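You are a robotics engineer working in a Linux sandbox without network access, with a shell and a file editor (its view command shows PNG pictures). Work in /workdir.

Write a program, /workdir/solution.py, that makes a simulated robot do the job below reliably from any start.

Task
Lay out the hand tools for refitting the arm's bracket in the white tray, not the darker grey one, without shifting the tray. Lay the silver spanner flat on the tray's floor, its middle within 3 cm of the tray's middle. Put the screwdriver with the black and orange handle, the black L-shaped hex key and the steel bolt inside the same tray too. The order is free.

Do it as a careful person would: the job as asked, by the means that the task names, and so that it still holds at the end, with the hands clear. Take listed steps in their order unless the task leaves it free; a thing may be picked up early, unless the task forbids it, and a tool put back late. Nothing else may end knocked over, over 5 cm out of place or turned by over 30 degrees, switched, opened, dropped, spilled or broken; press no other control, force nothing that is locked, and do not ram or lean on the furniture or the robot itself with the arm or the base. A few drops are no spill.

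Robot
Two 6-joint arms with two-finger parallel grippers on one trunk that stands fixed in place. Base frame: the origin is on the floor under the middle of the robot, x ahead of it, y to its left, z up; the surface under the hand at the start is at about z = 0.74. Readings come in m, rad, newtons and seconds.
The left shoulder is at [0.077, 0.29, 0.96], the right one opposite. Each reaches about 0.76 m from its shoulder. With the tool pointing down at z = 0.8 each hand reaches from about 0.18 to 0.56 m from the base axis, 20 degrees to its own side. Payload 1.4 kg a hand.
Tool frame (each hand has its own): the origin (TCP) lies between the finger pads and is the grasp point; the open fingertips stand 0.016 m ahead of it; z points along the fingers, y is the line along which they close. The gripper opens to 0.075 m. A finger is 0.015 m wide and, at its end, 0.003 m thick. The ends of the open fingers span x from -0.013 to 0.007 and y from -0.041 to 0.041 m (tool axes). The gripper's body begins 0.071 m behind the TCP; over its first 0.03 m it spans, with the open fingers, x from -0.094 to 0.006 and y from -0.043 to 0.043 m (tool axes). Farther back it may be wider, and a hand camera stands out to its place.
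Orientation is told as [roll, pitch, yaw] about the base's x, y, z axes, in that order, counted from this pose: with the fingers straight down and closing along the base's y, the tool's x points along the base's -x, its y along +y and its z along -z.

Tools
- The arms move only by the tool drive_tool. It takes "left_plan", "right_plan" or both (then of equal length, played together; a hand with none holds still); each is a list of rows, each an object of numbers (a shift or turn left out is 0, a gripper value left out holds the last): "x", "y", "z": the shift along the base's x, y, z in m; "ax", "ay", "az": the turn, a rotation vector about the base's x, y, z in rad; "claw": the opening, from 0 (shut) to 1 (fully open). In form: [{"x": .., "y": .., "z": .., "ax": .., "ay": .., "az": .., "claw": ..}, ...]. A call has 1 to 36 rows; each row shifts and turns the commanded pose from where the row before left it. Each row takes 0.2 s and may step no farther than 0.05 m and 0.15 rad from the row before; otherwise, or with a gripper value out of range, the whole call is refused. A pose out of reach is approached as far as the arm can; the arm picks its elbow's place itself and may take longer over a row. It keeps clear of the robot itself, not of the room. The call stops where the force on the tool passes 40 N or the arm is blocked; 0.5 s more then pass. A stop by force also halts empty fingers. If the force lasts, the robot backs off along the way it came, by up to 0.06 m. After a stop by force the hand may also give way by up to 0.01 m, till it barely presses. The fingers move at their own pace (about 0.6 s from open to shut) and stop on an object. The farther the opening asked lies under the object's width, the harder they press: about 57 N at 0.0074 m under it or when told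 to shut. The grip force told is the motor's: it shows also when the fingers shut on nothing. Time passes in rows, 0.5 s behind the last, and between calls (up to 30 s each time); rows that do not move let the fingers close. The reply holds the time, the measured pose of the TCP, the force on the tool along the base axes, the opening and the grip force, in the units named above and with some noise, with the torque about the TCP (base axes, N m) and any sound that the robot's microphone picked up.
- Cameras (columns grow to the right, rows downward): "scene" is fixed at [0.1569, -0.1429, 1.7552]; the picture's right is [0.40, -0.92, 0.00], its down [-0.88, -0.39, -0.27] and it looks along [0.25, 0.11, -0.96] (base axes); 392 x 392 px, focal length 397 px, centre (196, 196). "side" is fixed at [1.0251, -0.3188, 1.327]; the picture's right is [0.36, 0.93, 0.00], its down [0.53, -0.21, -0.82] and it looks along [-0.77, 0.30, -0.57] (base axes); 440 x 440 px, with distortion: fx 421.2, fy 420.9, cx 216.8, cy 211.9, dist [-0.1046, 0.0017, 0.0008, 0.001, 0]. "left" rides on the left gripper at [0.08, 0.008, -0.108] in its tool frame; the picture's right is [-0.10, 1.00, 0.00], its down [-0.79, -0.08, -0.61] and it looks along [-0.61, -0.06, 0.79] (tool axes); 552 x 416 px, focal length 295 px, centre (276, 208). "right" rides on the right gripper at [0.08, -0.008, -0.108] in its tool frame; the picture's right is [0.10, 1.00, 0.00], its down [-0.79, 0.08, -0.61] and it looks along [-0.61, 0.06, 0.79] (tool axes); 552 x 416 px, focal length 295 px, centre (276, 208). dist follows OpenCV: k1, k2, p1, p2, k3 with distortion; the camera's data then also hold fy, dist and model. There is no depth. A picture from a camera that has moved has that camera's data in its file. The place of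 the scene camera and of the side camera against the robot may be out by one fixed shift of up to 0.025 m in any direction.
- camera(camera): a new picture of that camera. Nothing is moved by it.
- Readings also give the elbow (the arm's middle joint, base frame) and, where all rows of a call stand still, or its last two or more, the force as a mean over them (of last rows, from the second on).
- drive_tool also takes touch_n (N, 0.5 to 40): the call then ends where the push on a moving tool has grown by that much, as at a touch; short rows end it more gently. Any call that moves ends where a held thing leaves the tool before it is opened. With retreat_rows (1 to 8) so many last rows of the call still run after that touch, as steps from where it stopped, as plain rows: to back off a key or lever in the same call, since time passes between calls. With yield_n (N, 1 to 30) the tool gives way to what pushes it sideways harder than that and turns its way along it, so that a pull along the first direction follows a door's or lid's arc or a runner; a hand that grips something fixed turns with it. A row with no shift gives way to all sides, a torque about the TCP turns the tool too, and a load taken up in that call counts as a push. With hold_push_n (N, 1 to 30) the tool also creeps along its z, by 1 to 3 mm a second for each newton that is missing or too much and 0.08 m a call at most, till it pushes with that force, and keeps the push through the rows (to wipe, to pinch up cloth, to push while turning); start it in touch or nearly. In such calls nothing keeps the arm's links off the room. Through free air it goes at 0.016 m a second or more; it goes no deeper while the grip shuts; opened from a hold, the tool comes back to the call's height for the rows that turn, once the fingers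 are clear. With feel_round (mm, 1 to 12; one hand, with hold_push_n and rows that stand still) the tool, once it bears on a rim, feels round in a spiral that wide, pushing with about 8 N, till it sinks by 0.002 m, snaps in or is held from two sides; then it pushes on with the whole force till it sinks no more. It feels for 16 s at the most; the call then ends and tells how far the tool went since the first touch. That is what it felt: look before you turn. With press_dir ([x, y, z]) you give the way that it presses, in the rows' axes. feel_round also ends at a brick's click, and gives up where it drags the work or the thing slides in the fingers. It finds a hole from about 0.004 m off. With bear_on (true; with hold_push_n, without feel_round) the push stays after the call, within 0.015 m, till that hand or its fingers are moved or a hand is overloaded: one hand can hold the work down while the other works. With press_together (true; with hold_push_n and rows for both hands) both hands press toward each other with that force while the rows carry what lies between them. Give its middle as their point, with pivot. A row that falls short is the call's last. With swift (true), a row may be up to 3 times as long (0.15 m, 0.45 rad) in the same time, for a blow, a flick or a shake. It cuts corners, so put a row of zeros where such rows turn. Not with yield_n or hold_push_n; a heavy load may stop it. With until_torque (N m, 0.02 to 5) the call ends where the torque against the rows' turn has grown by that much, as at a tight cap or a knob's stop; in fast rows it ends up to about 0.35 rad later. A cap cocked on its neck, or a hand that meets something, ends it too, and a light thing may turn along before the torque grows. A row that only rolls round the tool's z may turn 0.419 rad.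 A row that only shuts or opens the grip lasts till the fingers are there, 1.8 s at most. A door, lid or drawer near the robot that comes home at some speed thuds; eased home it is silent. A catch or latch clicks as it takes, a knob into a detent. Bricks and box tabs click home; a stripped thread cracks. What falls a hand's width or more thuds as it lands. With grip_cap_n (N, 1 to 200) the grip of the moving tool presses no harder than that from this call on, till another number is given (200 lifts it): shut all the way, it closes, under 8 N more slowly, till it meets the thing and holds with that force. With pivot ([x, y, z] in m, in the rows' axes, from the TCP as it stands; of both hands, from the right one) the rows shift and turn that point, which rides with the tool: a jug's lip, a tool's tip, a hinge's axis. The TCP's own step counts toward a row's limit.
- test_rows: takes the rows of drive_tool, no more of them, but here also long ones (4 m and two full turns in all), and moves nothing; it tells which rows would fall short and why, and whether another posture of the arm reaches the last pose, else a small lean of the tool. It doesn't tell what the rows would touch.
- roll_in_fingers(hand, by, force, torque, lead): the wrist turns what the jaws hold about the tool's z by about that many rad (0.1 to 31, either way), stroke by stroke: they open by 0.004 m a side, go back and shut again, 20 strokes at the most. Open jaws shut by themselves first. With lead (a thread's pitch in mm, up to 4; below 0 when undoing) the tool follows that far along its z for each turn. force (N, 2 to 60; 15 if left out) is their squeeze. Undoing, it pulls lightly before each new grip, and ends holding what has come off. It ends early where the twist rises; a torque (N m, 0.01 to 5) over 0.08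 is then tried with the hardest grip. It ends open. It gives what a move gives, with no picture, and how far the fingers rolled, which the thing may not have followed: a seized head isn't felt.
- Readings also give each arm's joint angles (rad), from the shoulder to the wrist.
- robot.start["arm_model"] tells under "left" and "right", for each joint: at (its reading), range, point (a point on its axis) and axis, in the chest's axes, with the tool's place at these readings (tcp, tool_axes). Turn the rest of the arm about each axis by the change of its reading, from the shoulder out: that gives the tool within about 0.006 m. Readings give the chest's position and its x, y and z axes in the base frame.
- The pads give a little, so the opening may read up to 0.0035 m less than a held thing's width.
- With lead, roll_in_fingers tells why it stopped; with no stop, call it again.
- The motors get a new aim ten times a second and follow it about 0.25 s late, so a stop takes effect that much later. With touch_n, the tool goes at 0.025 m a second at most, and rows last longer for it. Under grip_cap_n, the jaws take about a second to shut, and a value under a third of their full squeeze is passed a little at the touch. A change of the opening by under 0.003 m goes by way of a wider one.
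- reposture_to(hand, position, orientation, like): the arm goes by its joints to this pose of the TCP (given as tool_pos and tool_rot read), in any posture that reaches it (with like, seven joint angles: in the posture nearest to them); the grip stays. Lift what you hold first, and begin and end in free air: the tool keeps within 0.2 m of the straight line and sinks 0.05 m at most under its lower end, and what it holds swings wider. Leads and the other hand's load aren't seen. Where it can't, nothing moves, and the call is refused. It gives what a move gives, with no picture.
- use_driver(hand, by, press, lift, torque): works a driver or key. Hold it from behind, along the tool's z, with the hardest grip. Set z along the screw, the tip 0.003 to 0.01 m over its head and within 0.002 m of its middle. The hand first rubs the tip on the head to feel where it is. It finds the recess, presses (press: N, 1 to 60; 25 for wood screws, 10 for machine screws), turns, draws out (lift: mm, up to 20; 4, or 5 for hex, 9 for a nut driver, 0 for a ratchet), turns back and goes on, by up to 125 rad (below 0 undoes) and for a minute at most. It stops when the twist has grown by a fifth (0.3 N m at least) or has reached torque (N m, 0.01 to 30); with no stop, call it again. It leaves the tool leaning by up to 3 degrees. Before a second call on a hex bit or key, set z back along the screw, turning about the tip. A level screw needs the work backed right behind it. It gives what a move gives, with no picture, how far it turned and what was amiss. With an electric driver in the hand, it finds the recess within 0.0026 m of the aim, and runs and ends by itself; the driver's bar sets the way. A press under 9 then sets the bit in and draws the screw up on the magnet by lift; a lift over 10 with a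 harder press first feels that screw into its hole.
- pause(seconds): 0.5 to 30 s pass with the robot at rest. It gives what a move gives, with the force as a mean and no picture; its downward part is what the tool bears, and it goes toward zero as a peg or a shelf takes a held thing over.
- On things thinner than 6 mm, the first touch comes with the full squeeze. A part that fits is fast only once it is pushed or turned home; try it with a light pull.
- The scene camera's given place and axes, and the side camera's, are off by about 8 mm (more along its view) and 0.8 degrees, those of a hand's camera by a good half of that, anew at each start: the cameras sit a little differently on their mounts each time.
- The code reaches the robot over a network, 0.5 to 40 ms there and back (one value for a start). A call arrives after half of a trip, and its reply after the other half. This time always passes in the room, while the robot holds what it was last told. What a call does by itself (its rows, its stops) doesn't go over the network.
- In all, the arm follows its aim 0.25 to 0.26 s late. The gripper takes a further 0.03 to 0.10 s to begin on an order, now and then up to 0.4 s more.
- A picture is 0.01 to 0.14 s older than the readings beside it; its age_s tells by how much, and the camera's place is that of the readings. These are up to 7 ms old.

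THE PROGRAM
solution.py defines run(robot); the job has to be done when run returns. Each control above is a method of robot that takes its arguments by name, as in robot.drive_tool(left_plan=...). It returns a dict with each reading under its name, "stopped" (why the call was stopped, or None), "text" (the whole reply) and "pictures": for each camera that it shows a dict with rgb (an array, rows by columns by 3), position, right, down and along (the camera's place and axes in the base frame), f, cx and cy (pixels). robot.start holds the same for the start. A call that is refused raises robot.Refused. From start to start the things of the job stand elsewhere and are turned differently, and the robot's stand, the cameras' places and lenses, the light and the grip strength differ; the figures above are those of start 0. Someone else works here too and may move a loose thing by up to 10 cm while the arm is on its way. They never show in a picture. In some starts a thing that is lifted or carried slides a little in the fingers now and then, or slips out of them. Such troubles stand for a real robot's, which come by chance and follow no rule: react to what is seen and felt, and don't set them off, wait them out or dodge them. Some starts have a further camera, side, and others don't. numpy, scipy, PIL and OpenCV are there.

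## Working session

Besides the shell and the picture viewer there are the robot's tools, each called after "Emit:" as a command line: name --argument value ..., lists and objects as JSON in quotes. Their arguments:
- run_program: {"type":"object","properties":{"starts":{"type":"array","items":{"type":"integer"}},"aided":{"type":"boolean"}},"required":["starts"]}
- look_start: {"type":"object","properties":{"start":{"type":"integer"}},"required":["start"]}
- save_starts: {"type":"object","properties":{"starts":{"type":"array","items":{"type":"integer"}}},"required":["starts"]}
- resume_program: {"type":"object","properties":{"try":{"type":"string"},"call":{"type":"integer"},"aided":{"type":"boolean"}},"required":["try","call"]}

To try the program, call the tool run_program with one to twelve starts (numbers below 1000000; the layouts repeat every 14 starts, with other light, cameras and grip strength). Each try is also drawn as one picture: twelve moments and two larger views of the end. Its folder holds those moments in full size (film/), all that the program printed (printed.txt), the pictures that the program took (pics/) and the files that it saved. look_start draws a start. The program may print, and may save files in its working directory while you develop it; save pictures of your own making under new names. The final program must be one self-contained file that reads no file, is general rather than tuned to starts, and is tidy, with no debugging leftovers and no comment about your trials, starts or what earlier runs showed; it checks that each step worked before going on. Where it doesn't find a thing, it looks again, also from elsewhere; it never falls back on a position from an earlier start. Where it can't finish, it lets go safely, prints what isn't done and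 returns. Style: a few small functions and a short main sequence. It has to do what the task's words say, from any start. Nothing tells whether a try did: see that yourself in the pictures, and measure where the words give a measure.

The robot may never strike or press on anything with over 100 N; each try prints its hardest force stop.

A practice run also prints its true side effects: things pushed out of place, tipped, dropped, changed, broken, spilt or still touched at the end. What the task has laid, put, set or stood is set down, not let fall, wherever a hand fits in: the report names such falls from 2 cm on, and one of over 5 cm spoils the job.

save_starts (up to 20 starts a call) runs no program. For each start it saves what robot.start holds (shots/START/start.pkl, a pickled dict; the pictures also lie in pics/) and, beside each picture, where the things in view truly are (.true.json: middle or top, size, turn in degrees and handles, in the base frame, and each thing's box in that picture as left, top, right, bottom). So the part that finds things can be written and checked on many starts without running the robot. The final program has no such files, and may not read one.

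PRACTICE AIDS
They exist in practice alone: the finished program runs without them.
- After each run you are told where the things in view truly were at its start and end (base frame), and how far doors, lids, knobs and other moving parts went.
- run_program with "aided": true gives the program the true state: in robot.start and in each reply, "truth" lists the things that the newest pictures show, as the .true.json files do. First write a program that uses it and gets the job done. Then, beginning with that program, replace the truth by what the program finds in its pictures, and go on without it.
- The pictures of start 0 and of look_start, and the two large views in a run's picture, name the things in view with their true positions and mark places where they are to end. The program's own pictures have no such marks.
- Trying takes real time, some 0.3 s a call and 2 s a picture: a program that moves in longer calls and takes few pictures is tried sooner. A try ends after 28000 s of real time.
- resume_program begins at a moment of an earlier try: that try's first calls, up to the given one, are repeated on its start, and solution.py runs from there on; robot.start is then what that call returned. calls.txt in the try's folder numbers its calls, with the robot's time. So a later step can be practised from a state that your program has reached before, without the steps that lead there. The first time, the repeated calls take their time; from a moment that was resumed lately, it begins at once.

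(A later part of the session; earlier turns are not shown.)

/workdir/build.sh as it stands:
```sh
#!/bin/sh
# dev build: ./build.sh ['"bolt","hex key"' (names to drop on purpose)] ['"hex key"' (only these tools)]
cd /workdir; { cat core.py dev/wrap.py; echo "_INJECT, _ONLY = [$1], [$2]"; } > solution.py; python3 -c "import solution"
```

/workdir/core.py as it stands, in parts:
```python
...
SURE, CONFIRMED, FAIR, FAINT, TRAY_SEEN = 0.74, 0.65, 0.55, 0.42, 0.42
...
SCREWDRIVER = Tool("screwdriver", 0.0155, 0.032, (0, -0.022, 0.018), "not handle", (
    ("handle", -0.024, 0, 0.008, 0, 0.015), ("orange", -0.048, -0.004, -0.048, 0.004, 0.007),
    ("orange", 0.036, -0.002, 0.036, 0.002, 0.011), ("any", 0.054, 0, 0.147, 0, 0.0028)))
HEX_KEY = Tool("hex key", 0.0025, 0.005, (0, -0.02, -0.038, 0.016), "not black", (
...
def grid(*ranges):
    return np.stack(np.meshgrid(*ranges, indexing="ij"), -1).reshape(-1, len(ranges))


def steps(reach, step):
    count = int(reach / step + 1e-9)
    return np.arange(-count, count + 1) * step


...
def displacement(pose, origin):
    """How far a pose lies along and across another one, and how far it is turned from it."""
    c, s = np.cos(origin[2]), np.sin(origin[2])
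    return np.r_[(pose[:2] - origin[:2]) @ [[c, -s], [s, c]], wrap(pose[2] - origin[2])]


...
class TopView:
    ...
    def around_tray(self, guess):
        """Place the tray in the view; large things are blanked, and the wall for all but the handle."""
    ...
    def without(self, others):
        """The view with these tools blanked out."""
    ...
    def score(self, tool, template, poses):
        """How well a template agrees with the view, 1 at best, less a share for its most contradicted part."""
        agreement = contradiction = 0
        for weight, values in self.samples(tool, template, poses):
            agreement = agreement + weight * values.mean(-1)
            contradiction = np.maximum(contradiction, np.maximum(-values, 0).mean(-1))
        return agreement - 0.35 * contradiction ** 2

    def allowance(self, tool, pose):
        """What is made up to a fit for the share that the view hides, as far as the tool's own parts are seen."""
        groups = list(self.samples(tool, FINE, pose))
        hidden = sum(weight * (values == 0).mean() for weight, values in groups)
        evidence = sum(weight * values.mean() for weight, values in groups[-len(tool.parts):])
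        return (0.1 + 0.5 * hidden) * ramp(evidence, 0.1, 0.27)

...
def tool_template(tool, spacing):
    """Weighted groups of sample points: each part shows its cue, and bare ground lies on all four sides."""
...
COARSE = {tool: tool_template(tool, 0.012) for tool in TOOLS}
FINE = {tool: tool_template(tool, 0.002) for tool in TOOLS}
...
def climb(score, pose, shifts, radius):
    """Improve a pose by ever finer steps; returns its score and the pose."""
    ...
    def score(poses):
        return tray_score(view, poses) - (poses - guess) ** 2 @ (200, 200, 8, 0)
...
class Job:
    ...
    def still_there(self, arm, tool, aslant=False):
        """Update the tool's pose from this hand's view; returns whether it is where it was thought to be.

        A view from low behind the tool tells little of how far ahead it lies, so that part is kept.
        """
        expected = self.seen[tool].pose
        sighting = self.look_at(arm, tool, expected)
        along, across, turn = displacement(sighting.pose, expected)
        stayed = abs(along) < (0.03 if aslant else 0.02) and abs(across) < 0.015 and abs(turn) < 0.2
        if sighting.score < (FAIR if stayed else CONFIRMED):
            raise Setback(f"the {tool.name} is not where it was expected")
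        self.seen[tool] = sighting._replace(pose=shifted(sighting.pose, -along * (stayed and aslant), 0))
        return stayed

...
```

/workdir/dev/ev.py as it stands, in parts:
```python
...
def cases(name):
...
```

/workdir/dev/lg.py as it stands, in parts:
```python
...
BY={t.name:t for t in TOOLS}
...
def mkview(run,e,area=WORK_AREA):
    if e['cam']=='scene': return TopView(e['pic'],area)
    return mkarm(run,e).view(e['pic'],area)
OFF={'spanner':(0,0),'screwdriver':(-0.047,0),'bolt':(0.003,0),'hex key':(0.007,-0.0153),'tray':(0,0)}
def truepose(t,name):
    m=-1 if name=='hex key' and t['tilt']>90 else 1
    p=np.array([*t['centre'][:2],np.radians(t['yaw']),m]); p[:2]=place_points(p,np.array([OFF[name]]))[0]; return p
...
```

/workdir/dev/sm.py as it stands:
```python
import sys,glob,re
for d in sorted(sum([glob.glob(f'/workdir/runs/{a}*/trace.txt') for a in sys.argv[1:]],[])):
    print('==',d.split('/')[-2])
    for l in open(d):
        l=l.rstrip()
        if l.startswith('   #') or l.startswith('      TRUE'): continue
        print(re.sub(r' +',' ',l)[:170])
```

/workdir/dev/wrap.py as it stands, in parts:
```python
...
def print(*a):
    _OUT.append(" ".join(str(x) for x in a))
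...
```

View /workdir/dev/m1.png

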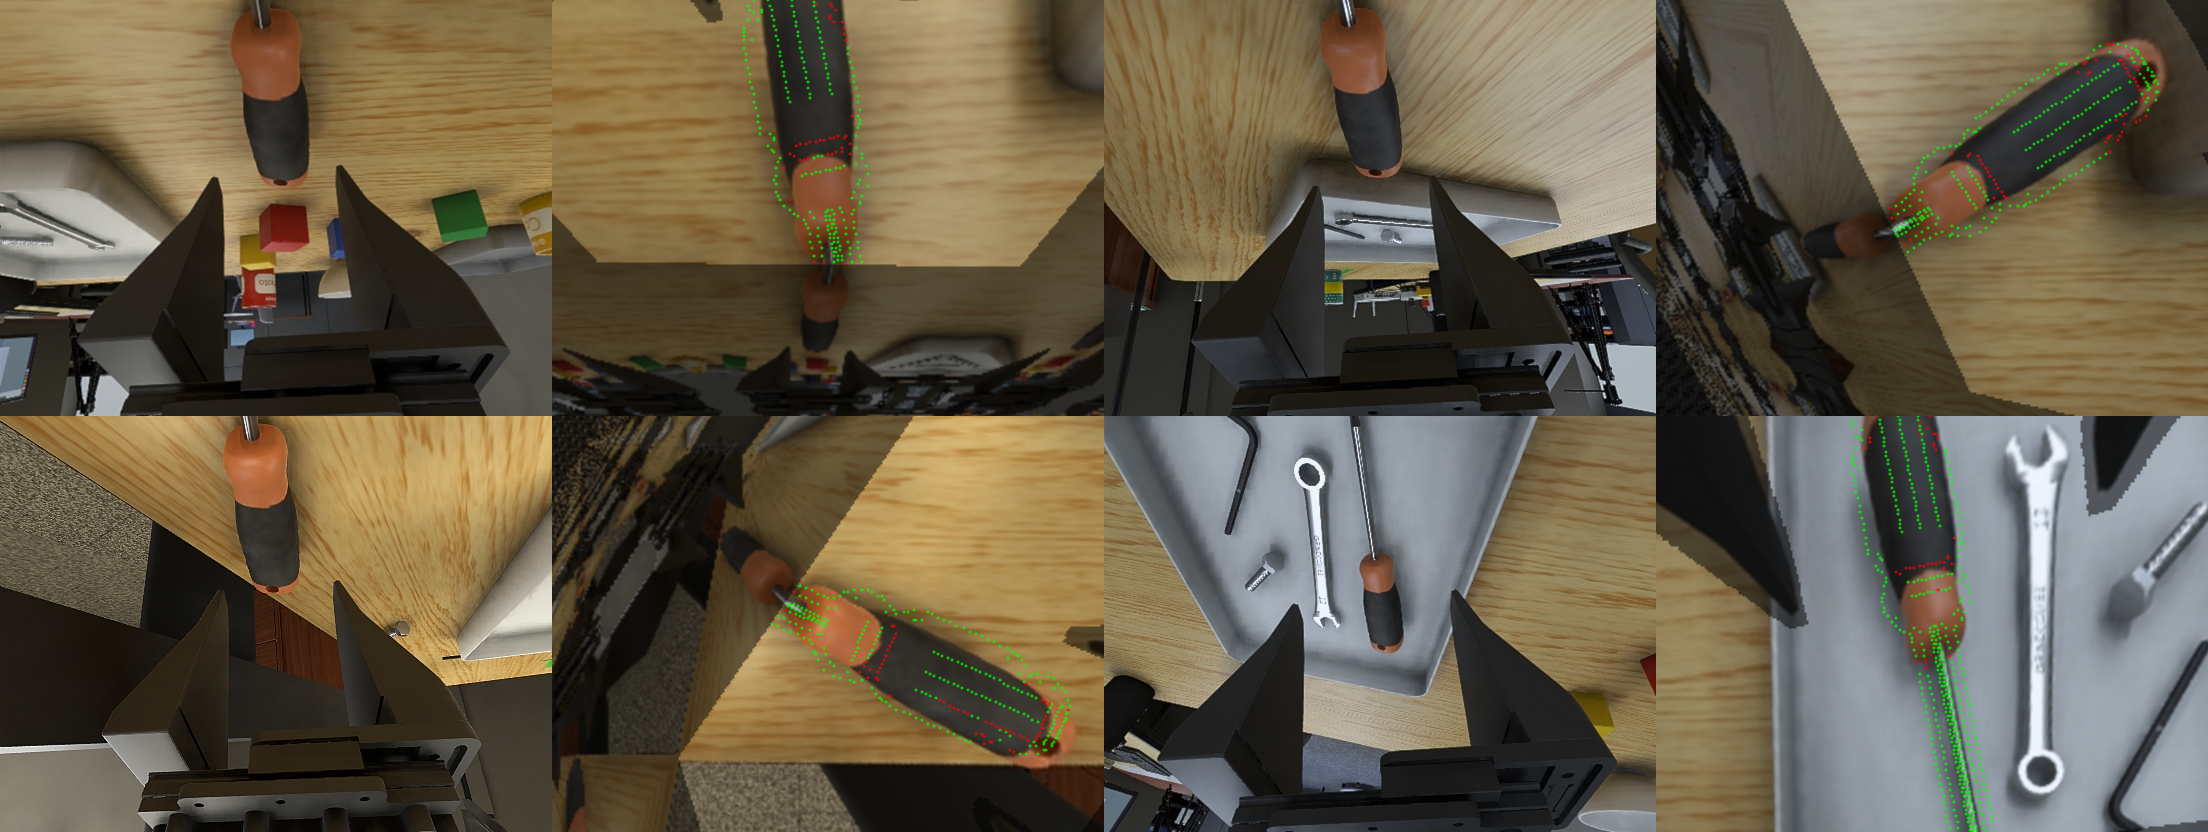

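```bash
cd /workdir/dev && cat > sd.py <<'EOF'
# try screwdriver template variants on all close looks at it
from lg import *
import glob, core
from multiprocessing import Pool
from ev import cases
H,S=SCREWDRIVER.parts[0],SCREWDRIVER.parts[3]
VAR={'now':SCREWDRIVER.parts,
 'neck40':(H,SCREWDRIVER.parts[1],("orange",0.040,-0.002,0.040,0.002,0.011),S),
 'neck41 rear50':(H,("orange",-0.050,-0.004,-0.050,0.004,0.007),("orange",0.041,-0.002,0.041,0.002,0.011),S),
 'neck40 rear any':(H,("any",-0.048,-0.004,-0.048,0.004,0.007),("orange",0.040,-0.002,0.040,0.002,0.011),S),
 'neck38 rear any':(H,("any",-0.048,-0.004,-0.048,0.004,0.007),("orange",0.038,-0.002,0.038,0.002,0.011),S),
 'neck40 rear wide':(H,("orange",-0.049,-0.007,-0.049,0.007,0.007),("orange",0.040,-0.002,0.040,0.002,0.011),S),
}
VT={k:SCREWDRIVER._replace(parts=p) for k,p in VAR.items()}
for t in VT.values(): COARSE[t]=tool_template(t,.012); FINE[t]=tool_template(t,.002)
def job(name):
    run,cs=cases(name); res=[]
    for i,T in cs[:90]:
        e=run['log'][i]; tcp=e['arm']['position']
        P={n:truepose(T[n],n) for n in OFF}; n='screwdriver'
        if T['tray']['tilt']>3 or tcp[2]>0.9 or T[n]['foot_top_z'][0]>0.76: continue
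        if min(BY,key=lambda n:np.linalg.norm(P[n][:2]-tcp[:2]-(tcp-e['pic']['position'])[:2]*0.3))!=n: continue
        w=mkview(run,e,(P[n][:2]-.28,P[n][:2]+.28)).around_tray(P['tray']*(1,1,1,0)+(0,0,0,1)).without([(BY[m],P[m]) for m in BY if m!=n])
        row=[]
        for t in VT.values():
            ps=P[n]+grid(*[steps(0.018,0.003)]*2,steps(0.2,0.05),[0])
            sc,p=max((climb(lambda q:w.score(t,FINE,q),q0,(0.002,0.001,0.0005),0.05) for q0 in ps[np.argsort(-w.score(t,COARSE,ps))[:4]]),key=lambda f:f[0])
            row.append([sc+w.allowance(t,p),*displacement(p,P[n]),sc,tcp[2]<.82])
        res.append(row)
    return res
if __name__=='__main__':
    cv2.setNumThreads(1)
    names=sorted(d.split('/')[-2] for a in sys.argv[1:] for d in glob.glob(f'/workdir/runs/{a}*/log.pkl'))
    with Pool(2) as p: R=np.array(sum(p.map(job,names,1),[]))
    for low in(0,1):
        Q=R[R[:,0,5]==low]; print('low',low,len(Q))
        for k,n in enumerate(VT):
            q=Q[:,k]; print('%-18s'%n,np.percentile(q[:,0],[0,5,10,25,50]).round(2),'raw',np.median(q[:,4]).round(2),'along',(np.percentile(q[:,1],[5,50,95])*1e3).round(),'lat90',(np.percentile(abs(q[:,2]),90)*1e3).round(1),'yaw90',np.percentile(abs(q[:,3]),90).round(3))
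EOF
time OMP_NUM_THREADS=1 python3 sd.py 013 014 016 022
```

```text
low 0 49
now                [0.52 0.79 0.86 0.91 0.94] raw 0.82 along [-22.  -5.  13.] lat90 3.8 yaw90 0.02
neck40             [0.55 0.82 0.85 0.9  0.94] raw 0.81 along [-20.  -5.   9.] lat90 3.9 yaw90 0.02
neck41 rear50      [0.62 0.81 0.84 0.88 0.93] raw 0.81 along [-19.  -5.   9.] lat90 4.1 yaw90 0.02
neck40 rear any    [0.84 0.88 0.89 0.92 0.95] raw 0.83 along [-17.  -3.   9.] lat90 3.5 yaw90 0.022
neck38 rear any    [0.85 0.9  0.91 0.93 0.96] raw 0.83 along [-16.  -3.   9.] lat90 3.6 yaw90 0.022
neck40 rear wide   [0.54 0.84 0.87 0.91 0.92] raw 0.81 along [-19.  -4.   9.] lat90 3.5 yaw90 0.03
low 1 30
now                [0.33 0.44 0.57 0.64 0.82] raw 0.58 along [-20.  -8.  -1.] lat90 4.2 yaw90 0.051
neck40             [0.49 0.53 0.64 0.7  0.83] raw 0.57 along [-19.  -8.  -2.] lat90 4.6 yaw90 0.041
neck41 rear50      [0.57 0.65 0.66 0.72 0.81] raw 0.57 along [-19.  -7.  -1.] lat90 4.5 yaw90 0.031
neck40 rear any    [0.66 0.69 0.73 0.78 0.84] raw 0.59 along [-14.  -5.  -1.] lat90 4.6 yaw90 0.051
neck38 rear any    [0.65 0.69 0.74 0.78 0.85] raw 0.59 along [-13.  -5.  -0.] lat90 4.2 yaw90 0.051
neck40 rear wide   [0.55 0.57 0.65 0.71 0.83] raw 0.58 along [-19.  -7.  -1.] lat90 4.1 yaw90 0.021
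real	0m21.485s
user	0m38.030s
sys	0m1.209s
```

```bash
cd /workdir && python3 - <<'EOF'
s=open('core.py').read()
def rep(a,b):
    global s
    assert s.count(a)==1,(s.count(a),a)
    s=s.replace(a,b)
rep('''("orange", -0.048, -0.004, -0.048, 0.004, 0.007),
    ("orange", 0.036, -0.002, 0.036, 0.002, 0.011)''','''("any", -0.048, -0.004, -0.048, 0.004, 0.007),
    ("orange", 0.038, -0.002, 0.038, 0.002, 0.011)''')
rep('''        if sighting.score < (FAIR if stayed else CONFIRMED):''','''        if sighting.score < (CONFIRMED if not stayed else FAINT if aslant else FAIR):''')
rep('''        A view from low behind the tool tells little of how far ahead it lies, so that part is kept.''',
'''        A view from low behind the tool shows it poorly and tells little of how far ahead it lies; that part is kept.''')
open('core.py','w').write(s)
EOF
cd dev; export OMP_NUM_THREADS=1; time python3 ev3.py 014 016 022 | cut -c1-260
```

```text
Still running in the background as job /tmp/bash_jobs.1000/17a2f182f0b6 (pid 437).
```

```bash
cat /tmp/bash_jobs.1000/17a2f182f0b6/stdout
```

```text
spanner     far table    n 57 true [0.45 0.6  0.82] refit [0.75 0.83] wrongplace [0. 0.] err90 [5. 5.] wrong best 2 flipped 1
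spanner     far tray     n 30 true [0.55 0.65 0.81] refit [0.63 0.81] wrongplace [0. 0.] err90 [7. 4.] wrong best 0 flipped 9
spanner     close table  n 38 true [0.53 0.56 0.82] refit [0.78 0.8 ] wrongplace [0.35 0.57] err90 [7. 3.] wrong best 2 flipped 0
spanner     close tray   n 19 true [0.56 0.73 0.81] refit [0.79 0.84] wrongplace [0.75 0.83] err90 [13.  5.] wrong best 0 flipped 5
      false on other        0.52(022s25:7) 0.52(014s2:11) 0.50(014s5:20) 0.50(016s9:20) n>.55: 0
screwdriver far table    n 42 true [0.66 0.73 0.83] refit [0.82 0.86] wrongplace [0. 0.] err90 [5. 6.] wrong best 0 flipped 0
screwdriver far tray     n 23 true [0.55 0.66 0.8 ] refit [0.67 0.77] wrongplace [0. 0.] err90 [5. 4.] wrong best 0 flipped 0
screwdriver close table  n 32 true [0.4  0.51 0.77] refit [0.71 0.79] wrongplace [0.56 0.79] err90 [10.  4.] wrong best 1 flipped 0
screwdriver close tray   n 10 true [0.77 0.77 0.84] refit [0.91 0.93] wrongplace [0.83 0.84] err90 [14.  3.] wrong best 0 flipped 0
      false on other        0.59(014s5:13) 0.57(022s27:19) 0.56(022s27:0) 0.56(022s27:17) n>.55: 4
hex key     far table    n 55 true [0.62 0.67 0.88] refit [0.72 0.77] wrongplace [0. 0.] err90 [5. 6.] wrong best 1 flipped 0
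hex key     far tray     n 41 true [0.64 0.71 0.85] refit [0.73 0.85] wrongplace [0. 0.] err90 [5. 5.] wrong best 6 flipped 0
hex key     close table  n 39 true [0.63 0.66 0.84] refit [0.73 0.77] wrongplace [0.69 0.74] err90 [7. 7.] wrong best 0 flipped 0
hex key     close tray   n 17 true [0.84 0.86 0.92] refit [0.95 0.98] wrongplace [0.61 0.82] err90 [10.  4.] wrong best 0 flipped 0
      false on other        0.56(014s8:20) 0.56(014s8:0) 0.56(016s12:13) 0.55(014s10:0) n>.55: 3
      false on wall         0.51(014s12:18) 0.49(014s6:7) 0.48(016s2:2) 0.47(016s12:15) n>.55: 0
bolt        far table    n 69 true [0.17 0.72 0.8 ] refit [0.17 0.83] wrongplace [0. 0.] err90 [11.  6.] wrong best 2 flipped 0
bolt        far tray     n 44 true [0.22 0.41 0.67] refit [0.22 0.43] wrongplace [0. 0.] err90 [15. 11.] wrong best 9 flipped 5
bolt        close table  n 38 true [0.22 0.68 0.77] refit [0.22 0.76] wrongplace [0.79 0.84] err90 [14.  7.] wrong best 1 flipped 1
bolt        close tray   n 14 true [0.4  0.57 0.75] refit [0.52 0.64] wrongplace [0.75 0.77] err90 [10.  5.] wrong best 1 flipped 1
      false on other        0.62(014s6:17) 0.58(022s17:10) 0.57(022s17:11) 0.55(014s10:25) n>.55: 4
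      false on screwdriver  0.64(014s12:0) 0.59(014s3:17) 0.55(016s12:13) 0.54(016s12:0) n>.55: 3
      false on spanner      0.59(014s2:20) n>.55: 1
      false on wall         0.52(016s9:9) 0.40(022s17:9) 0.39(014s10:1) 0.39(016s12:14) n>.55: 0
lowest [('014s2', 20, 'bol', 0.22), ('014s0', 19, 'spa', 0.43), ('014s5', 19, 'bol', 0.52), ('014s12', 21, 'bol', 0.63), ('014s4', 19, 'bol', 0.66), ('022s17', 20, 'scr', 0.71), ('022s17', 8, 'hex', 0.73), ('022s17', 13, 'hex', 0.74)]
phantom [('014s3', 17, 'bol', 'screwdriver', 0.84), ('014s5', 13, 'scr', 'other', 0.84), ('016s9', 20, 'spa', 'other', 0.83), ('014s8', 13, 'scr', 'other', 0.83), ('014s12', 18, 'hex', 'wall', 0.82), ('022s17', 10, 'bol', 'other', 0.81), ('022s17', 11, 'bol', 
```

```bash
cd /workdir && cp core.py dev/core_v9.py && ./build.sh; (nohup sh -c 'for i in $(seq 1 600); do echo $(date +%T) $(free -m | awk "/Mem/{print \$3}") $(ps -eo rss,comm | awk "\$1>60000{printf \"%d \", \$1/1024}"); sleep 3; done' > /tmp/mem.log 2>&1 &) ; cat dev/res.py | head -30
```

```text
# end state of runs from the TRUE lines: spanner offset/tilt, margins of the tools in the tray, tray shift
import sys,glob,re,numpy as np
num=r'-?\d+\.?\d*(?:e-?\d+)?'
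for d in sorted(sum([glob.glob(f'/workdir/runs/{a}*/trace.txt') for a in sys.argv[1:]],[])):
    T={};F={};sb=0
    for l in open(d):
        if l.startswith('      TRUE'):
            n=re.match(r'\s+TRUE (.*?) \[',l).group(1); T[n]=np.array([float(x) for x in re.findall(num,l)]); F.setdefault(n,T[n])
        sb+=l.startswith('Looking')
    t=T['tray']; print(d.split('/')[-2],'tray moved %.0f mm %.0f deg'%(1000*np.linalg.norm((t-F['tray'])[:2]),t[3]-F['tray'][3]),'spanner %.0f mm tilt %.0f'%(1000*np.linalg.norm((T['spanner']-t)[:2]),T['spanner'][4]),'tops',[float(T[n][6]) for n in T if n!='tray'],'setbacks',sb)
```

Emit:
run_program --starts '[19,21,27,25,20,22,23]' --aided true

```text
start 19: the program ran to its end; ended at 326 s after 250 calls; force stops 0; side effects: none; picture: runs/023_start19/film.png
truly, at the start (base frame, m): spanner middle [0.414, -0.432, 0.744], turned 0.0 degrees; white tray top [0.473, -0.056, 0.743], turned -103.0 degrees; cross screwdriver middle [0.273, 0.235, 0.755], turned 63.0 degrees; white tray middle [0.473, -0.056, 0.757], turned -103.0 degrees; hex key middle [0.351, -0.29, 0.742], turned -18.0 degrees; bolt middle [0.256, -0.068, 0.749], turned -141.0 degrees; red wooden block middle [0.53, 0.22, 0.76], turned -110.0 degrees; small cup middle [0.539, -0.538, 0.78], turned -110.0 degrees; yellow wooden block middle [0.63, 0.19, 0.76], turned -76.0 degrees; blue wooden block middle [0.58, 0.3, 0.76], turned -93.0 degrees
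truly, at the end (base frame, m): spanner middle [0.465, -0.06, 0.748], turned -79.0 degrees; white tray top [0.473, -0.056, 0.743], turned -103.0 degrees; cross screwdriver middle [0.414, -0.042, 0.759], turned 89.0 degrees; white tray middle [0.473, -0.056, 0.757], turned -103.0 degrees; hex key middle [0.511, -0.078, 0.746], turned 91.0 degrees; bolt middle [0.545, 0.022, 0.753], turned -61.0 degrees; green wooden block middle [0.52, 0.4, 0.76], turned -59.0 degrees; red wooden block middle [0.53, 0.22, 0.76], turned -110.0 degrees; yellow corn tub middle [0.53, 0.52, 0.768], turned -60.0 degrees; small cup middle [0.539, -0.538, 0.78], turned -110.0 degrees; blue wooden block middle [0.58, 0.3, 0.76], turned -93.0 degrees
['hex key is not where it was expected.', 'All done: the four tools lie in the white tray']

start 21: the program ran to its end; ended at 281 s after 236 calls; force stops 0; side effects: none; picture: runs/023_start21/film.png
truly, at the start (base frame, m): spanner middle [0.562, -0.384, 0.744], turned 0.0 degrees; white tray top [0.545, -0.05, 0.743], turned 102.0 degrees; cross screwdriver middle [0.403, 0.259, 0.755], turned -56.0 degrees; white tray middle [0.545, -0.05, 0.757], turned 102.0 degrees; hex key middle [0.346, -0.109, 0.742], turned 72.0 degrees; bolt middle [0.285, 0.076, 0.749], turned -18.0 degrees; red wooden block middle [0.58, 0.27, 0.76], turned -110.0 degrees
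truly, at the end (base frame, m): spanner middle [0.546, -0.052, 0.748], turned 91.0 degrees; white tray top [0.546, -0.052, 0.743], turned 102.0 degrees; cross screwdriver middle [0.5, -0.049, 0.759], turned -78.0 degrees; white tray middle [0.546, -0.052, 0.757], turned 102.0 degrees; hex key middle [0.594, -0.135, 0.746], turned 20.0 degrees; bolt middle [0.583, -0.089, 0.753], turned -101.0 degrees; green wooden block middle [0.57, 0.45, 0.76], turned -59.0 degrees; red wooden block middle [0.58, 0.27, 0.76], turned -110.0 degrees; small cup middle [0.589, -0.488, 0.78], turned -110.0 degrees; blue wooden block middle [0.63, 0.35, 0.76], turned -93.0 degrees; yellow corn tub middle [0.58, 0.57, 0.768], turned -60.0 degrees
truly, parts that move: yellow pole clamp slides from -547 (shut) to 514 (open) mm: -0 at the start, -0 to -0 on the way, -0 at the end
['All done: the four tools lie in the white tray']

start 27: the program ran to its end; ended at 264 s after 228 calls; force stops 0; side effects: none; picture: runs/023_start27/film.png
truly, at the start (base frame, m): spanner middle [0.403, -0.231, 0.744], turned 0.0 degrees; white tray top [0.491, -0.059, 0.743], turned 1.0 degrees; cross screwdriver middle [0.326, 0.172, 0.755], turned 125.0 degrees; white tray middle [0.491, -0.059, 0.757], turned 1.0 degrees; hex key middle [0.251, -0.203, 0.742], turned 115.0 degrees; bolt middle [0.253, -0.024, 0.749], turned -147.0 degrees; red wooden block middle [0.53, 0.27, 0.76], turned -110.0 degrees; yellow wooden block middle [0.63, 0.24, 0.76], turned -76.0 degrees; blue wooden block middle [0.58, 0.35, 0.76], turned -93.0 degrees
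truly, at the end (base frame, m): spanner middle [0.492, -0.058, 0.748], turned 0.0 degrees; white tray top [0.491, -0.059, 0.743], turned 1.0 degrees; cross screwdriver middle [0.479, -0.001, 0.759], turned 177.0 degrees; white tray middle [0.491, -0.059, 0.757], turned 1.0 degrees; hex key middle [0.427, -0.128, 0.746], turned 150.0 degrees; bolt middle [0.513, -0.117, 0.753], turned -41.0 degrees; green wooden block middle [0.52, 0.45, 0.76], turned -59.0 degrees; red wooden block middle [0.53, 0.27, 0.76], turned -110.0 degrees; small cup middle [0.539, -0.488, 0.78], turned -110.0 degrees; blue wooden block middle [0.58, 0.35, 0.76], turned -93.0 degrees; yellow corn tub middle [0.53, 0.57, 0.768], turned -60.0 degrees; yellow wooden block middle [0.63, 0.24, 0.76], turned -76.0 degrees
truly, parts that move: yellow pole clamp slides from -547 (shut) to 514 (open) mm: -0 at the start, -0 to -0 on the way, -0 at the end
['All done: the four tools lie in the white tray']

start 25: the program ran to its end; ended at 267 s after 230 calls; force stops 0; side effects: none; picture: runs/023_start25/film.png
truly, at the start (base frame, m): spanner middle [0.527, -0.275, 0.744], turned 0.0 degrees; white tray top [0.534, 0.036, 0.743], turned 0.0 degrees; cross screwdriver middle [0.309, 0.256, 0.755], turned -173.0 degrees; white tray middle [0.534, 0.036, 0.757], turned 0.0 degrees; hex key middle [0.317, -0.255, 0.742], turned -114.0 degrees; bolt middle [0.353, 0.017, 0.749], turned 84.0 degrees; red wooden block middle [0.53, 0.27, 0.76], turned -110.0 degrees; small cup middle [0.539, -0.488, 0.78], turned -110.0 degrees; yellow wooden block middle [0.63, 0.24, 0.76], turned -76.0 degrees; blue wooden block middle [0.58, 0.35, 0.76], turned -93.0 degrees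; green wooden block middle [0.52, 0.45, 0.76], turned -59.0 degrees
truly, at the end (base frame, m): spanner middle [0.532, 0.04, 0.748], turned 1.0 degrees; white tray top [0.534, 0.036, 0.743], turned 0.0 degrees; cross screwdriver middle [0.518, 0.1, 0.759], turned -180.0 degrees; white tray middle [0.534, 0.036, 0.757], turned 0.0 degrees; hex key middle [0.464, -0.006, 0.746], turned -40.0 degrees; bolt middle [0.555, -0.019, 0.753], turned 49.0 degrees; green wooden block middle [0.52, 0.45, 0.76], turned -59.0 degrees; red wooden block middle [0.53, 0.27, 0.76], turned -110.0 degrees; small cup middle [0.539, -0.488, 0.78], turned -110.0 degrees; blue wooden block middle [0.58, 0.35, 0.76], turned -93.0 degrees; yellow corn tub middle [0.53, 0.57, 0.768], turned -60.0 degrees; yellow wooden block middle [0.63, 0.24, 0.76], turned -76.0 degrees
['All done: the four tools lie in the white tray']

start 20: the program ran to its end; ended at 277 s after 230 calls; force stops 0; side effects: none; picture: runs/023_start20/film.png
truly, at the start (base frame, m): spanner middle [0.423, -0.389, 0.744], turned 0.0 degrees; white tray top [0.55, -0.08, 0.743], turned -90.0 degrees; cross screwdriver middle [0.443, 0.157, 0.755], turned -36.0 degrees; white tray middle [0.55, -0.08, 0.757], turned -90.0 degrees; hex key middle [0.356, -0.18, 0.742], turned 136.0 degrees; bolt middle [0.295, 0.118, 0.749], turned 77.0 degrees; red wooden block middle [0.58, 0.22, 0.76], turned -110.0 degrees; small cup middle [0.589, -0.538, 0.78], turned -110.0 degrees; yellow wooden block middle [0.68, 0.19, 0.76], turned -76.0 degrees; blue wooden block middle [0.63, 0.3, 0.76], turned -93.0 degrees; foam windscreen middle [0.77, -0.217, 0.777], turned -26.0 degrees; green wooden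 block middle [0.57, 0.4, 0.76], turned -59.0 degrees
truly, at the end (base frame, m): spanner middle [0.547, -0.082, 0.748], turned -79.0 degrees; white tray top [0.547, -0.081, 0.743], turned -90.0 degrees; cross screwdriver middle [0.49, -0.085, 0.759], turned -90.0 degrees; white tray middle [0.547, -0.081, 0.757], turned -90.0 degrees; hex key middle [0.616, -0.143, 0.746], turned -119.0 degrees; bolt middle [0.512, -0.124, 0.753], turned 91.0 degrees; green wooden block middle [0.57, 0.4, 0.76], turned -59.0 degrees; red wooden block middle [0.58, 0.22, 0.76], turned -110.0 degrees; small cup middle [0.589, -0.538, 0.78], turned -110.0 degrees; blue wooden block middle [0.63, 0.3, 0.76], turned -93.0 degrees
['All done: the four tools lie in the white tray']

start 22: the program ran to its end; ended at 395 s after 291 calls; force stops 0; side effects: none; picture: runs/023_start22/film.png
truly, at the start (base frame, m): spanner middle [0.453, -0.251, 0.744], turned 0.0 degrees; white tray top [0.528, -0.019, 0.743], turned -83.0 degrees; cross screwdriver middle [0.388, 0.21, 0.755], turned 0.0 degrees; white tray middle [0.528, -0.019, 0.757], turned -83.0 degrees; hex key middle [0.31, -0.203, 0.742], turned 58.0 degrees; bolt middle [0.31, -0.063, 0.749], turned -143.0 degrees; small cup middle [0.589, -0.488, 0.78], turned -110.0 degrees; red wooden block middle [0.58, 0.27, 0.76], turned -110.0 degrees
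truly, at the end (base frame, m): spanner middle [0.526, -0.025, 0.748], turned -80.0 degrees; white tray top [0.528, -0.019, 0.743], turned -83.0 degrees; cross screwdriver middle [0.466, -0.026, 0.759], turned -90.0 degrees; white tray middle [0.528, -0.019, 0.757], turned -83.0 degrees; hex key middle [0.515, -0.089, 0.746], turned -80.0 degrees; bolt middle [0.559, 0.081, 0.753], turned -61.0 degrees; green wooden block middle [0.57, 0.45, 0.76], turned -59.0 degrees; red wooden block middle [0.58, 0.27, 0.76], turned -110.0 degrees; small cup middle [0.589, -0.488, 0.78], turned -110.0 degrees; blue wooden block middle [0.63, 0.35, 0.76], turned -93.0 degrees
truly, parts that move: microphone mute button slides from 0 (shut) to 2 (open) mm: -0 at the start, -0 to -0 on the way, -0 at the end
['bolt is not where it was expected.', 'bolt is not where it was expected.', 'All done: the four tools lie in the white tray']

start 23: the program ran to its end; ended at 279 s after 227 calls; force stops 0; side effects: none; picture: runs/023_start23/film.png
truly, at the start (base frame, m): spanner middle [0.425, -0.259, 0.744], turned 0.0 degrees; white tray top [0.51, -0.046, 0.743], turned -102.0 degrees; cross screwdriver middle [0.434, 0.281, 0.755], turned 138.0 degrees; white tray middle [0.51, -0.046, 0.757], turned -102.0 degrees; hex key middle [0.291, -0.075, 0.742], turned 167.0 degrees; bolt middle [0.357, 0.159, 0.749], turned -170.0 degrees; red wooden block middle [0.58, 0.27, 0.76], turned -110.0 degrees; blue wooden block middle [0.63, 0.35, 0.76], turned -93.0 degrees; yellow wooden block middle [0.68, 0.24, 0.76], turned -76.0 degrees
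truly, at the end (base frame, m): spanner middle [0.514, -0.048, 0.748], turned 70.0 degrees; white tray top [0.509, -0.047, 0.743], turned -102.0 degrees; cross screwdriver middle [0.461, -0.03, 0.759], turned -101.0 degrees; white tray middle [0.509, -0.047, 0.757], turned -102.0 degrees; hex key middle [0.545, -0.104, 0.746], turned 89.0 degrees; bolt middle [0.586, 0.031, 0.753], turned 149.0 degrees; green wooden block middle [0.57, 0.45, 0.76], turned -59.0 degrees; red wooden block middle [0.58, 0.27, 0.76], turned -110.0 degrees; small cup middle [0.589, -0.488, 0.78], turned -110.0 degrees; yellow pole clamp middle [0.21, -0.55, 0.618], slid to -0.0 (shut -0.547, open 0.514); blue wooden block middle [0.63, 0.35, 0.76], turned -93.0 degrees
truly, parts that move: yellow pole clamp slides from -547 (shut) to 514 (open) mm: -0 at the start, -0 to -0 on the way, -0 at the end; microphone mute button slides from 0 (shut) to 2 (open) mm: -0 at the start, -0 to -0 on the way, -0 at the end
['All done: the four tools lie in the white tray']
```

```bash
cd /workdir && sort -k2 -n /tmp/mem.log | tail -3; pkill -f "seq 1 600"; python3 dev/res.py 023; python3 dev/sm.py 023_start22 | cut -c1-170 | head -40; python3 dev/sm.py 023_start19 | cut -c1-170 | grep -B8 -A12 Looking
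```

```text
02:00:47 2022 0 320 321 320 312 252 254 257
02:00:50 2022 0 320 321 320 312 252 254 257
02:00:59 2037 0 320 321 320 312 252 254 257
023_start19 tray moved 0 mm 0 deg spanner 9 mm tilt 0 tops [0.754, 0.776, 0.749, 0.761] setbacks 1
023_start20 tray moved 3 mm 0 deg spanner 1 mm tilt 1 tops [0.753, 0.775, 0.749, 0.761] setbacks 0
023_start21 tray moved 2 mm 0 deg spanner 0 mm tilt 1 tops [0.753, 0.775, 0.749, 0.761] setbacks 0
023_start22 tray moved 0 mm 0 deg spanner 6 mm tilt 1 tops [0.753, 0.775, 0.751, 0.761] setbacks 2
023_start23 tray moved 0 mm 0 deg spanner 4 mm tilt 1 tops [0.755, 0.775, 0.749, 0.762] setbacks 0
023_start25 tray moved 0 mm 0 deg spanner 4 mm tilt 1 tops [0.753, 0.776, 0.75, 0.761] setbacks 0
023_start27 tray moved 0 mm 0 deg spanner 1 mm tilt 1 tops [0.753, 0.775, 0.75, 0.761] setbacks 0
== 023_start22
tray 0.76 [ 0.5269 -0.0232 -1.4419 1. ]
find spanner 0.61* 0.73* 0.80* 0.79* 0.79* 0.40 0.26 0.33 [ 0.454 -0.254 0. 1. ]
find screwdriver 0.58* 0.23 0.22 0.19 0.85* 0.63* 0.50* 0.46* [ 0.3397 0.207 -0.0147 1. ]
find hex key 0.86* 0.36 0.28 0.91* 0.73* 0.34 0.40 0.52 [ 0.3262 -0.2076 1.0172 1. ]
find bolt 0.85* 0.37 0.37 0.91* 0.88* 0.66* 0.57 0.52 [ 0.3088 -0.0682 -2.4433 1. ]
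plan bolt left -0.005 [180. 0. 0.] -12.0 [ 0.5576 0.0514 -1.7453 1. ]
look bolt 0.95 [ 0.3073 -0.0722 -2.4633 1. ] tray [ 0.5289 -0.0262 -1.4152]
look bolt 0.55 [ 0.2822 -0.157 -2.3238 1. ] tray [ 0.5319 -0.0262 -1.4219]
Looking again: the bolt is not where it was expected.
tray 0.75 [ 0.5265 -0.0231 -1.4385 1. ]
find spanner 0.91* 0.92* 0.95* 0.91* 0.84* 0.22* 0.00* 0.00* [ 0.4535 -0.2538 -0.01 1. ]
find screwdriver 0.77* 0.15* 0.00* 0.00* 0.95* 0.87* 0.71* 0.77* [ 0.339 0.208 -0.0147 1. ]
find hex key 0.95* 0.55* 0.07* 1.01* 0.86* 0.10 0.00* 0.00* [ 0.3257 -0.2078 1.0172 1. ]
find bolt 0.86* 0.12 0.00 0.92* 0.77* 0.09 0.00 0.00 [ 0.28 -0.1494 -2.4633 1. ]
plan bolt left 0.01 [ 0. 32. 0.] 0.0 [ 0.5655 0.0628 -0.8727 1. ]
look bolt 0.87 [ 0.263 -0.1609 -2.4433 1. ] tray [ 0.5215 -0.0251 -1.4451]
plan bolt left -0.005 [ 0. 32. 0.] 0.0 [ 0.5655 0.0628 -1.0472 1. ]
look bolt 0.88 [ 0.264 -0.1609 -2.4633 1. ] tray [ 0.5265 -0.0231 -1.4385]
look bolt 0.89 [ 0.262 -0.1619 -2.4533 1. ] tray [ 0.5265 -0.0231 -1.4385]
down 0.0084
held bolt left -0.004 [ 0. 32. 0.] 0.0 [ 0.5655 0.0628 -1.0472 1. ]
landed 0.0036
look bolt 0.49 [ 0.5715 0.0568 -1.0972 1. ] tray [ 0.5275 -0.0221 -1.4385]
Looking again: the bolt is not where it was expected.
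tray 0.74 [ 0.5268 -0.0232 -1.4394 1. ]
find spanner 0.92* 0.93* 0.96* 0.88* 0.85* 0.18* 0.00* 0.00* [ 0.4542 -0.2543 0. 1. ]
find screwdriver 0.77* 0.17* 0.00* 0.00* 0.96* 0.87* 0.70* 0.75* [ 0.3399 0.2086 -0.0147 1. ]
find hex key 0.96* 0.53* 0.07* 1.01* 0.86* 0.00* 0.00* 0.00* [ 0.326 -0.208 1.0072 1. ]
find bolt 0.00 0.83* 0.16* 0.82* 0.63* 0.70* 0.38* 0.23* [ 0.5605 0.0727 -1.0472 1. ]
plan hex key right 0 [0. 0. 0.] 0.0 [ 0.5062 -0.0966 -1.3963 1. ]
look hex key 1.03 [ 0.3265 -0.208 1.0172 1. ] tray [ 0.5278 -0.0242 -1.4394]
look hex key 0.94 [ 0.3265 -0.2075 1.0172 1. ] tray [ 0.5268 -0.0152 -1.4394]
down -0.0004
held hex key right 0.001 [0. 0. 0.] 0.0 [ 0.5062 -0.0966 -1.3963 1. ]
landed -0.0005
look hex key 1.04 [ 0.5007 -0.0971 -1.3963 1. ] tray [ 0.5278 -0.0172 -1.4527]
plan spanner right 0 [0. 0. 0.] 12.0 [ 0.5268 -0.0232 -1.3963 1. ]
look spanner 0.95 [ 0.4537 -0.2528 0. 1. ] tray [ 0.5258 -0.0292 -1.426 ]
look spanner 0.85 [ 0.4537 -0.2528 0. 1. ] tray [ 0.5238 -0.0172 -1.4394]
look bolt 0.9 [ 0.2418 -0.0877 -2.4286 1. ] tray [ 0.4673 -0.0631 1.3455]
down 0.0052
held bolt left -0.005 [ 0. 32. 0.] 0.0 [ 0.5501 0.005 -1.0472 1. ]
landed 0.006
look bolt 0.75 [ 0.5476 0.0135 -1.0672 1. ] tray [ 0.4723 -0.0641 1.3322]
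plan hex key right 0 [0. 0. 0.] 12.0 [ 0.5117 -0.0271 -1.3963 1. ]
look hex key 1.0 [ 0.3517 -0.3058 -0.3242 1. ] tray [ 0.4723 -0.0481 1.3389]
look hex key 0.02 [ 0.3747 -0.2873 -0.2042 1. ] tray [ 0.4773 -0.0491 1.3522]
Looking again: the hex key is not where it was expected.
tray 0.78 [ 0.4739 -0.0588 1.345 1. ]
find spanner 0.96* 0.66* 0.84* 0.92* 0.00* 0.00* 0.00* 0.00* [ 0.4147 -0.4324 0. 1. ]
find screwdriver 0.15* 0.00* 0.00* 0.00* 0.98* 0.04* 0.04* 0.93* [0.2527 0.1902 1.1219 1. ]
find hex key 0.88* 0.86* 0.69* 0.84* 0.05 0.00 0.00 0.00 [ 0.3901 -0.3682 -0.2842 1. ]
find bolt 0.10* 0.54* 0.83* 0.80* 0.11* 0.34* 0.58* 0.45* [ 0.5519 0.0109 -1.0472 1. ]
plan hex key right 0 [ 0. 10. 0.] -12.0 [ 0.5324 -0.0722 1.5708 1. ]
look hex key 1.01 [ 0.3901 -0.3647 -0.2842 1. ] tray [ 0.4719 -0.0608 1.3383]
look hex key 0.99 [ 0.3886 -0.3642 -0.2842 1. ] tray [ 0.4749 -0.0628 1.3517]
down -0.0014
held hex key right -0.001 [ 0. 10. 0.] -12.0 [ 0.5324 -0.0722 1.5708 1. ]
landed 0.0064
look hex key 1.03 [ 0.5264 -0.0717 1.5608 1. ] tray [ 0.4739 -0.0558 1.325 ]
```

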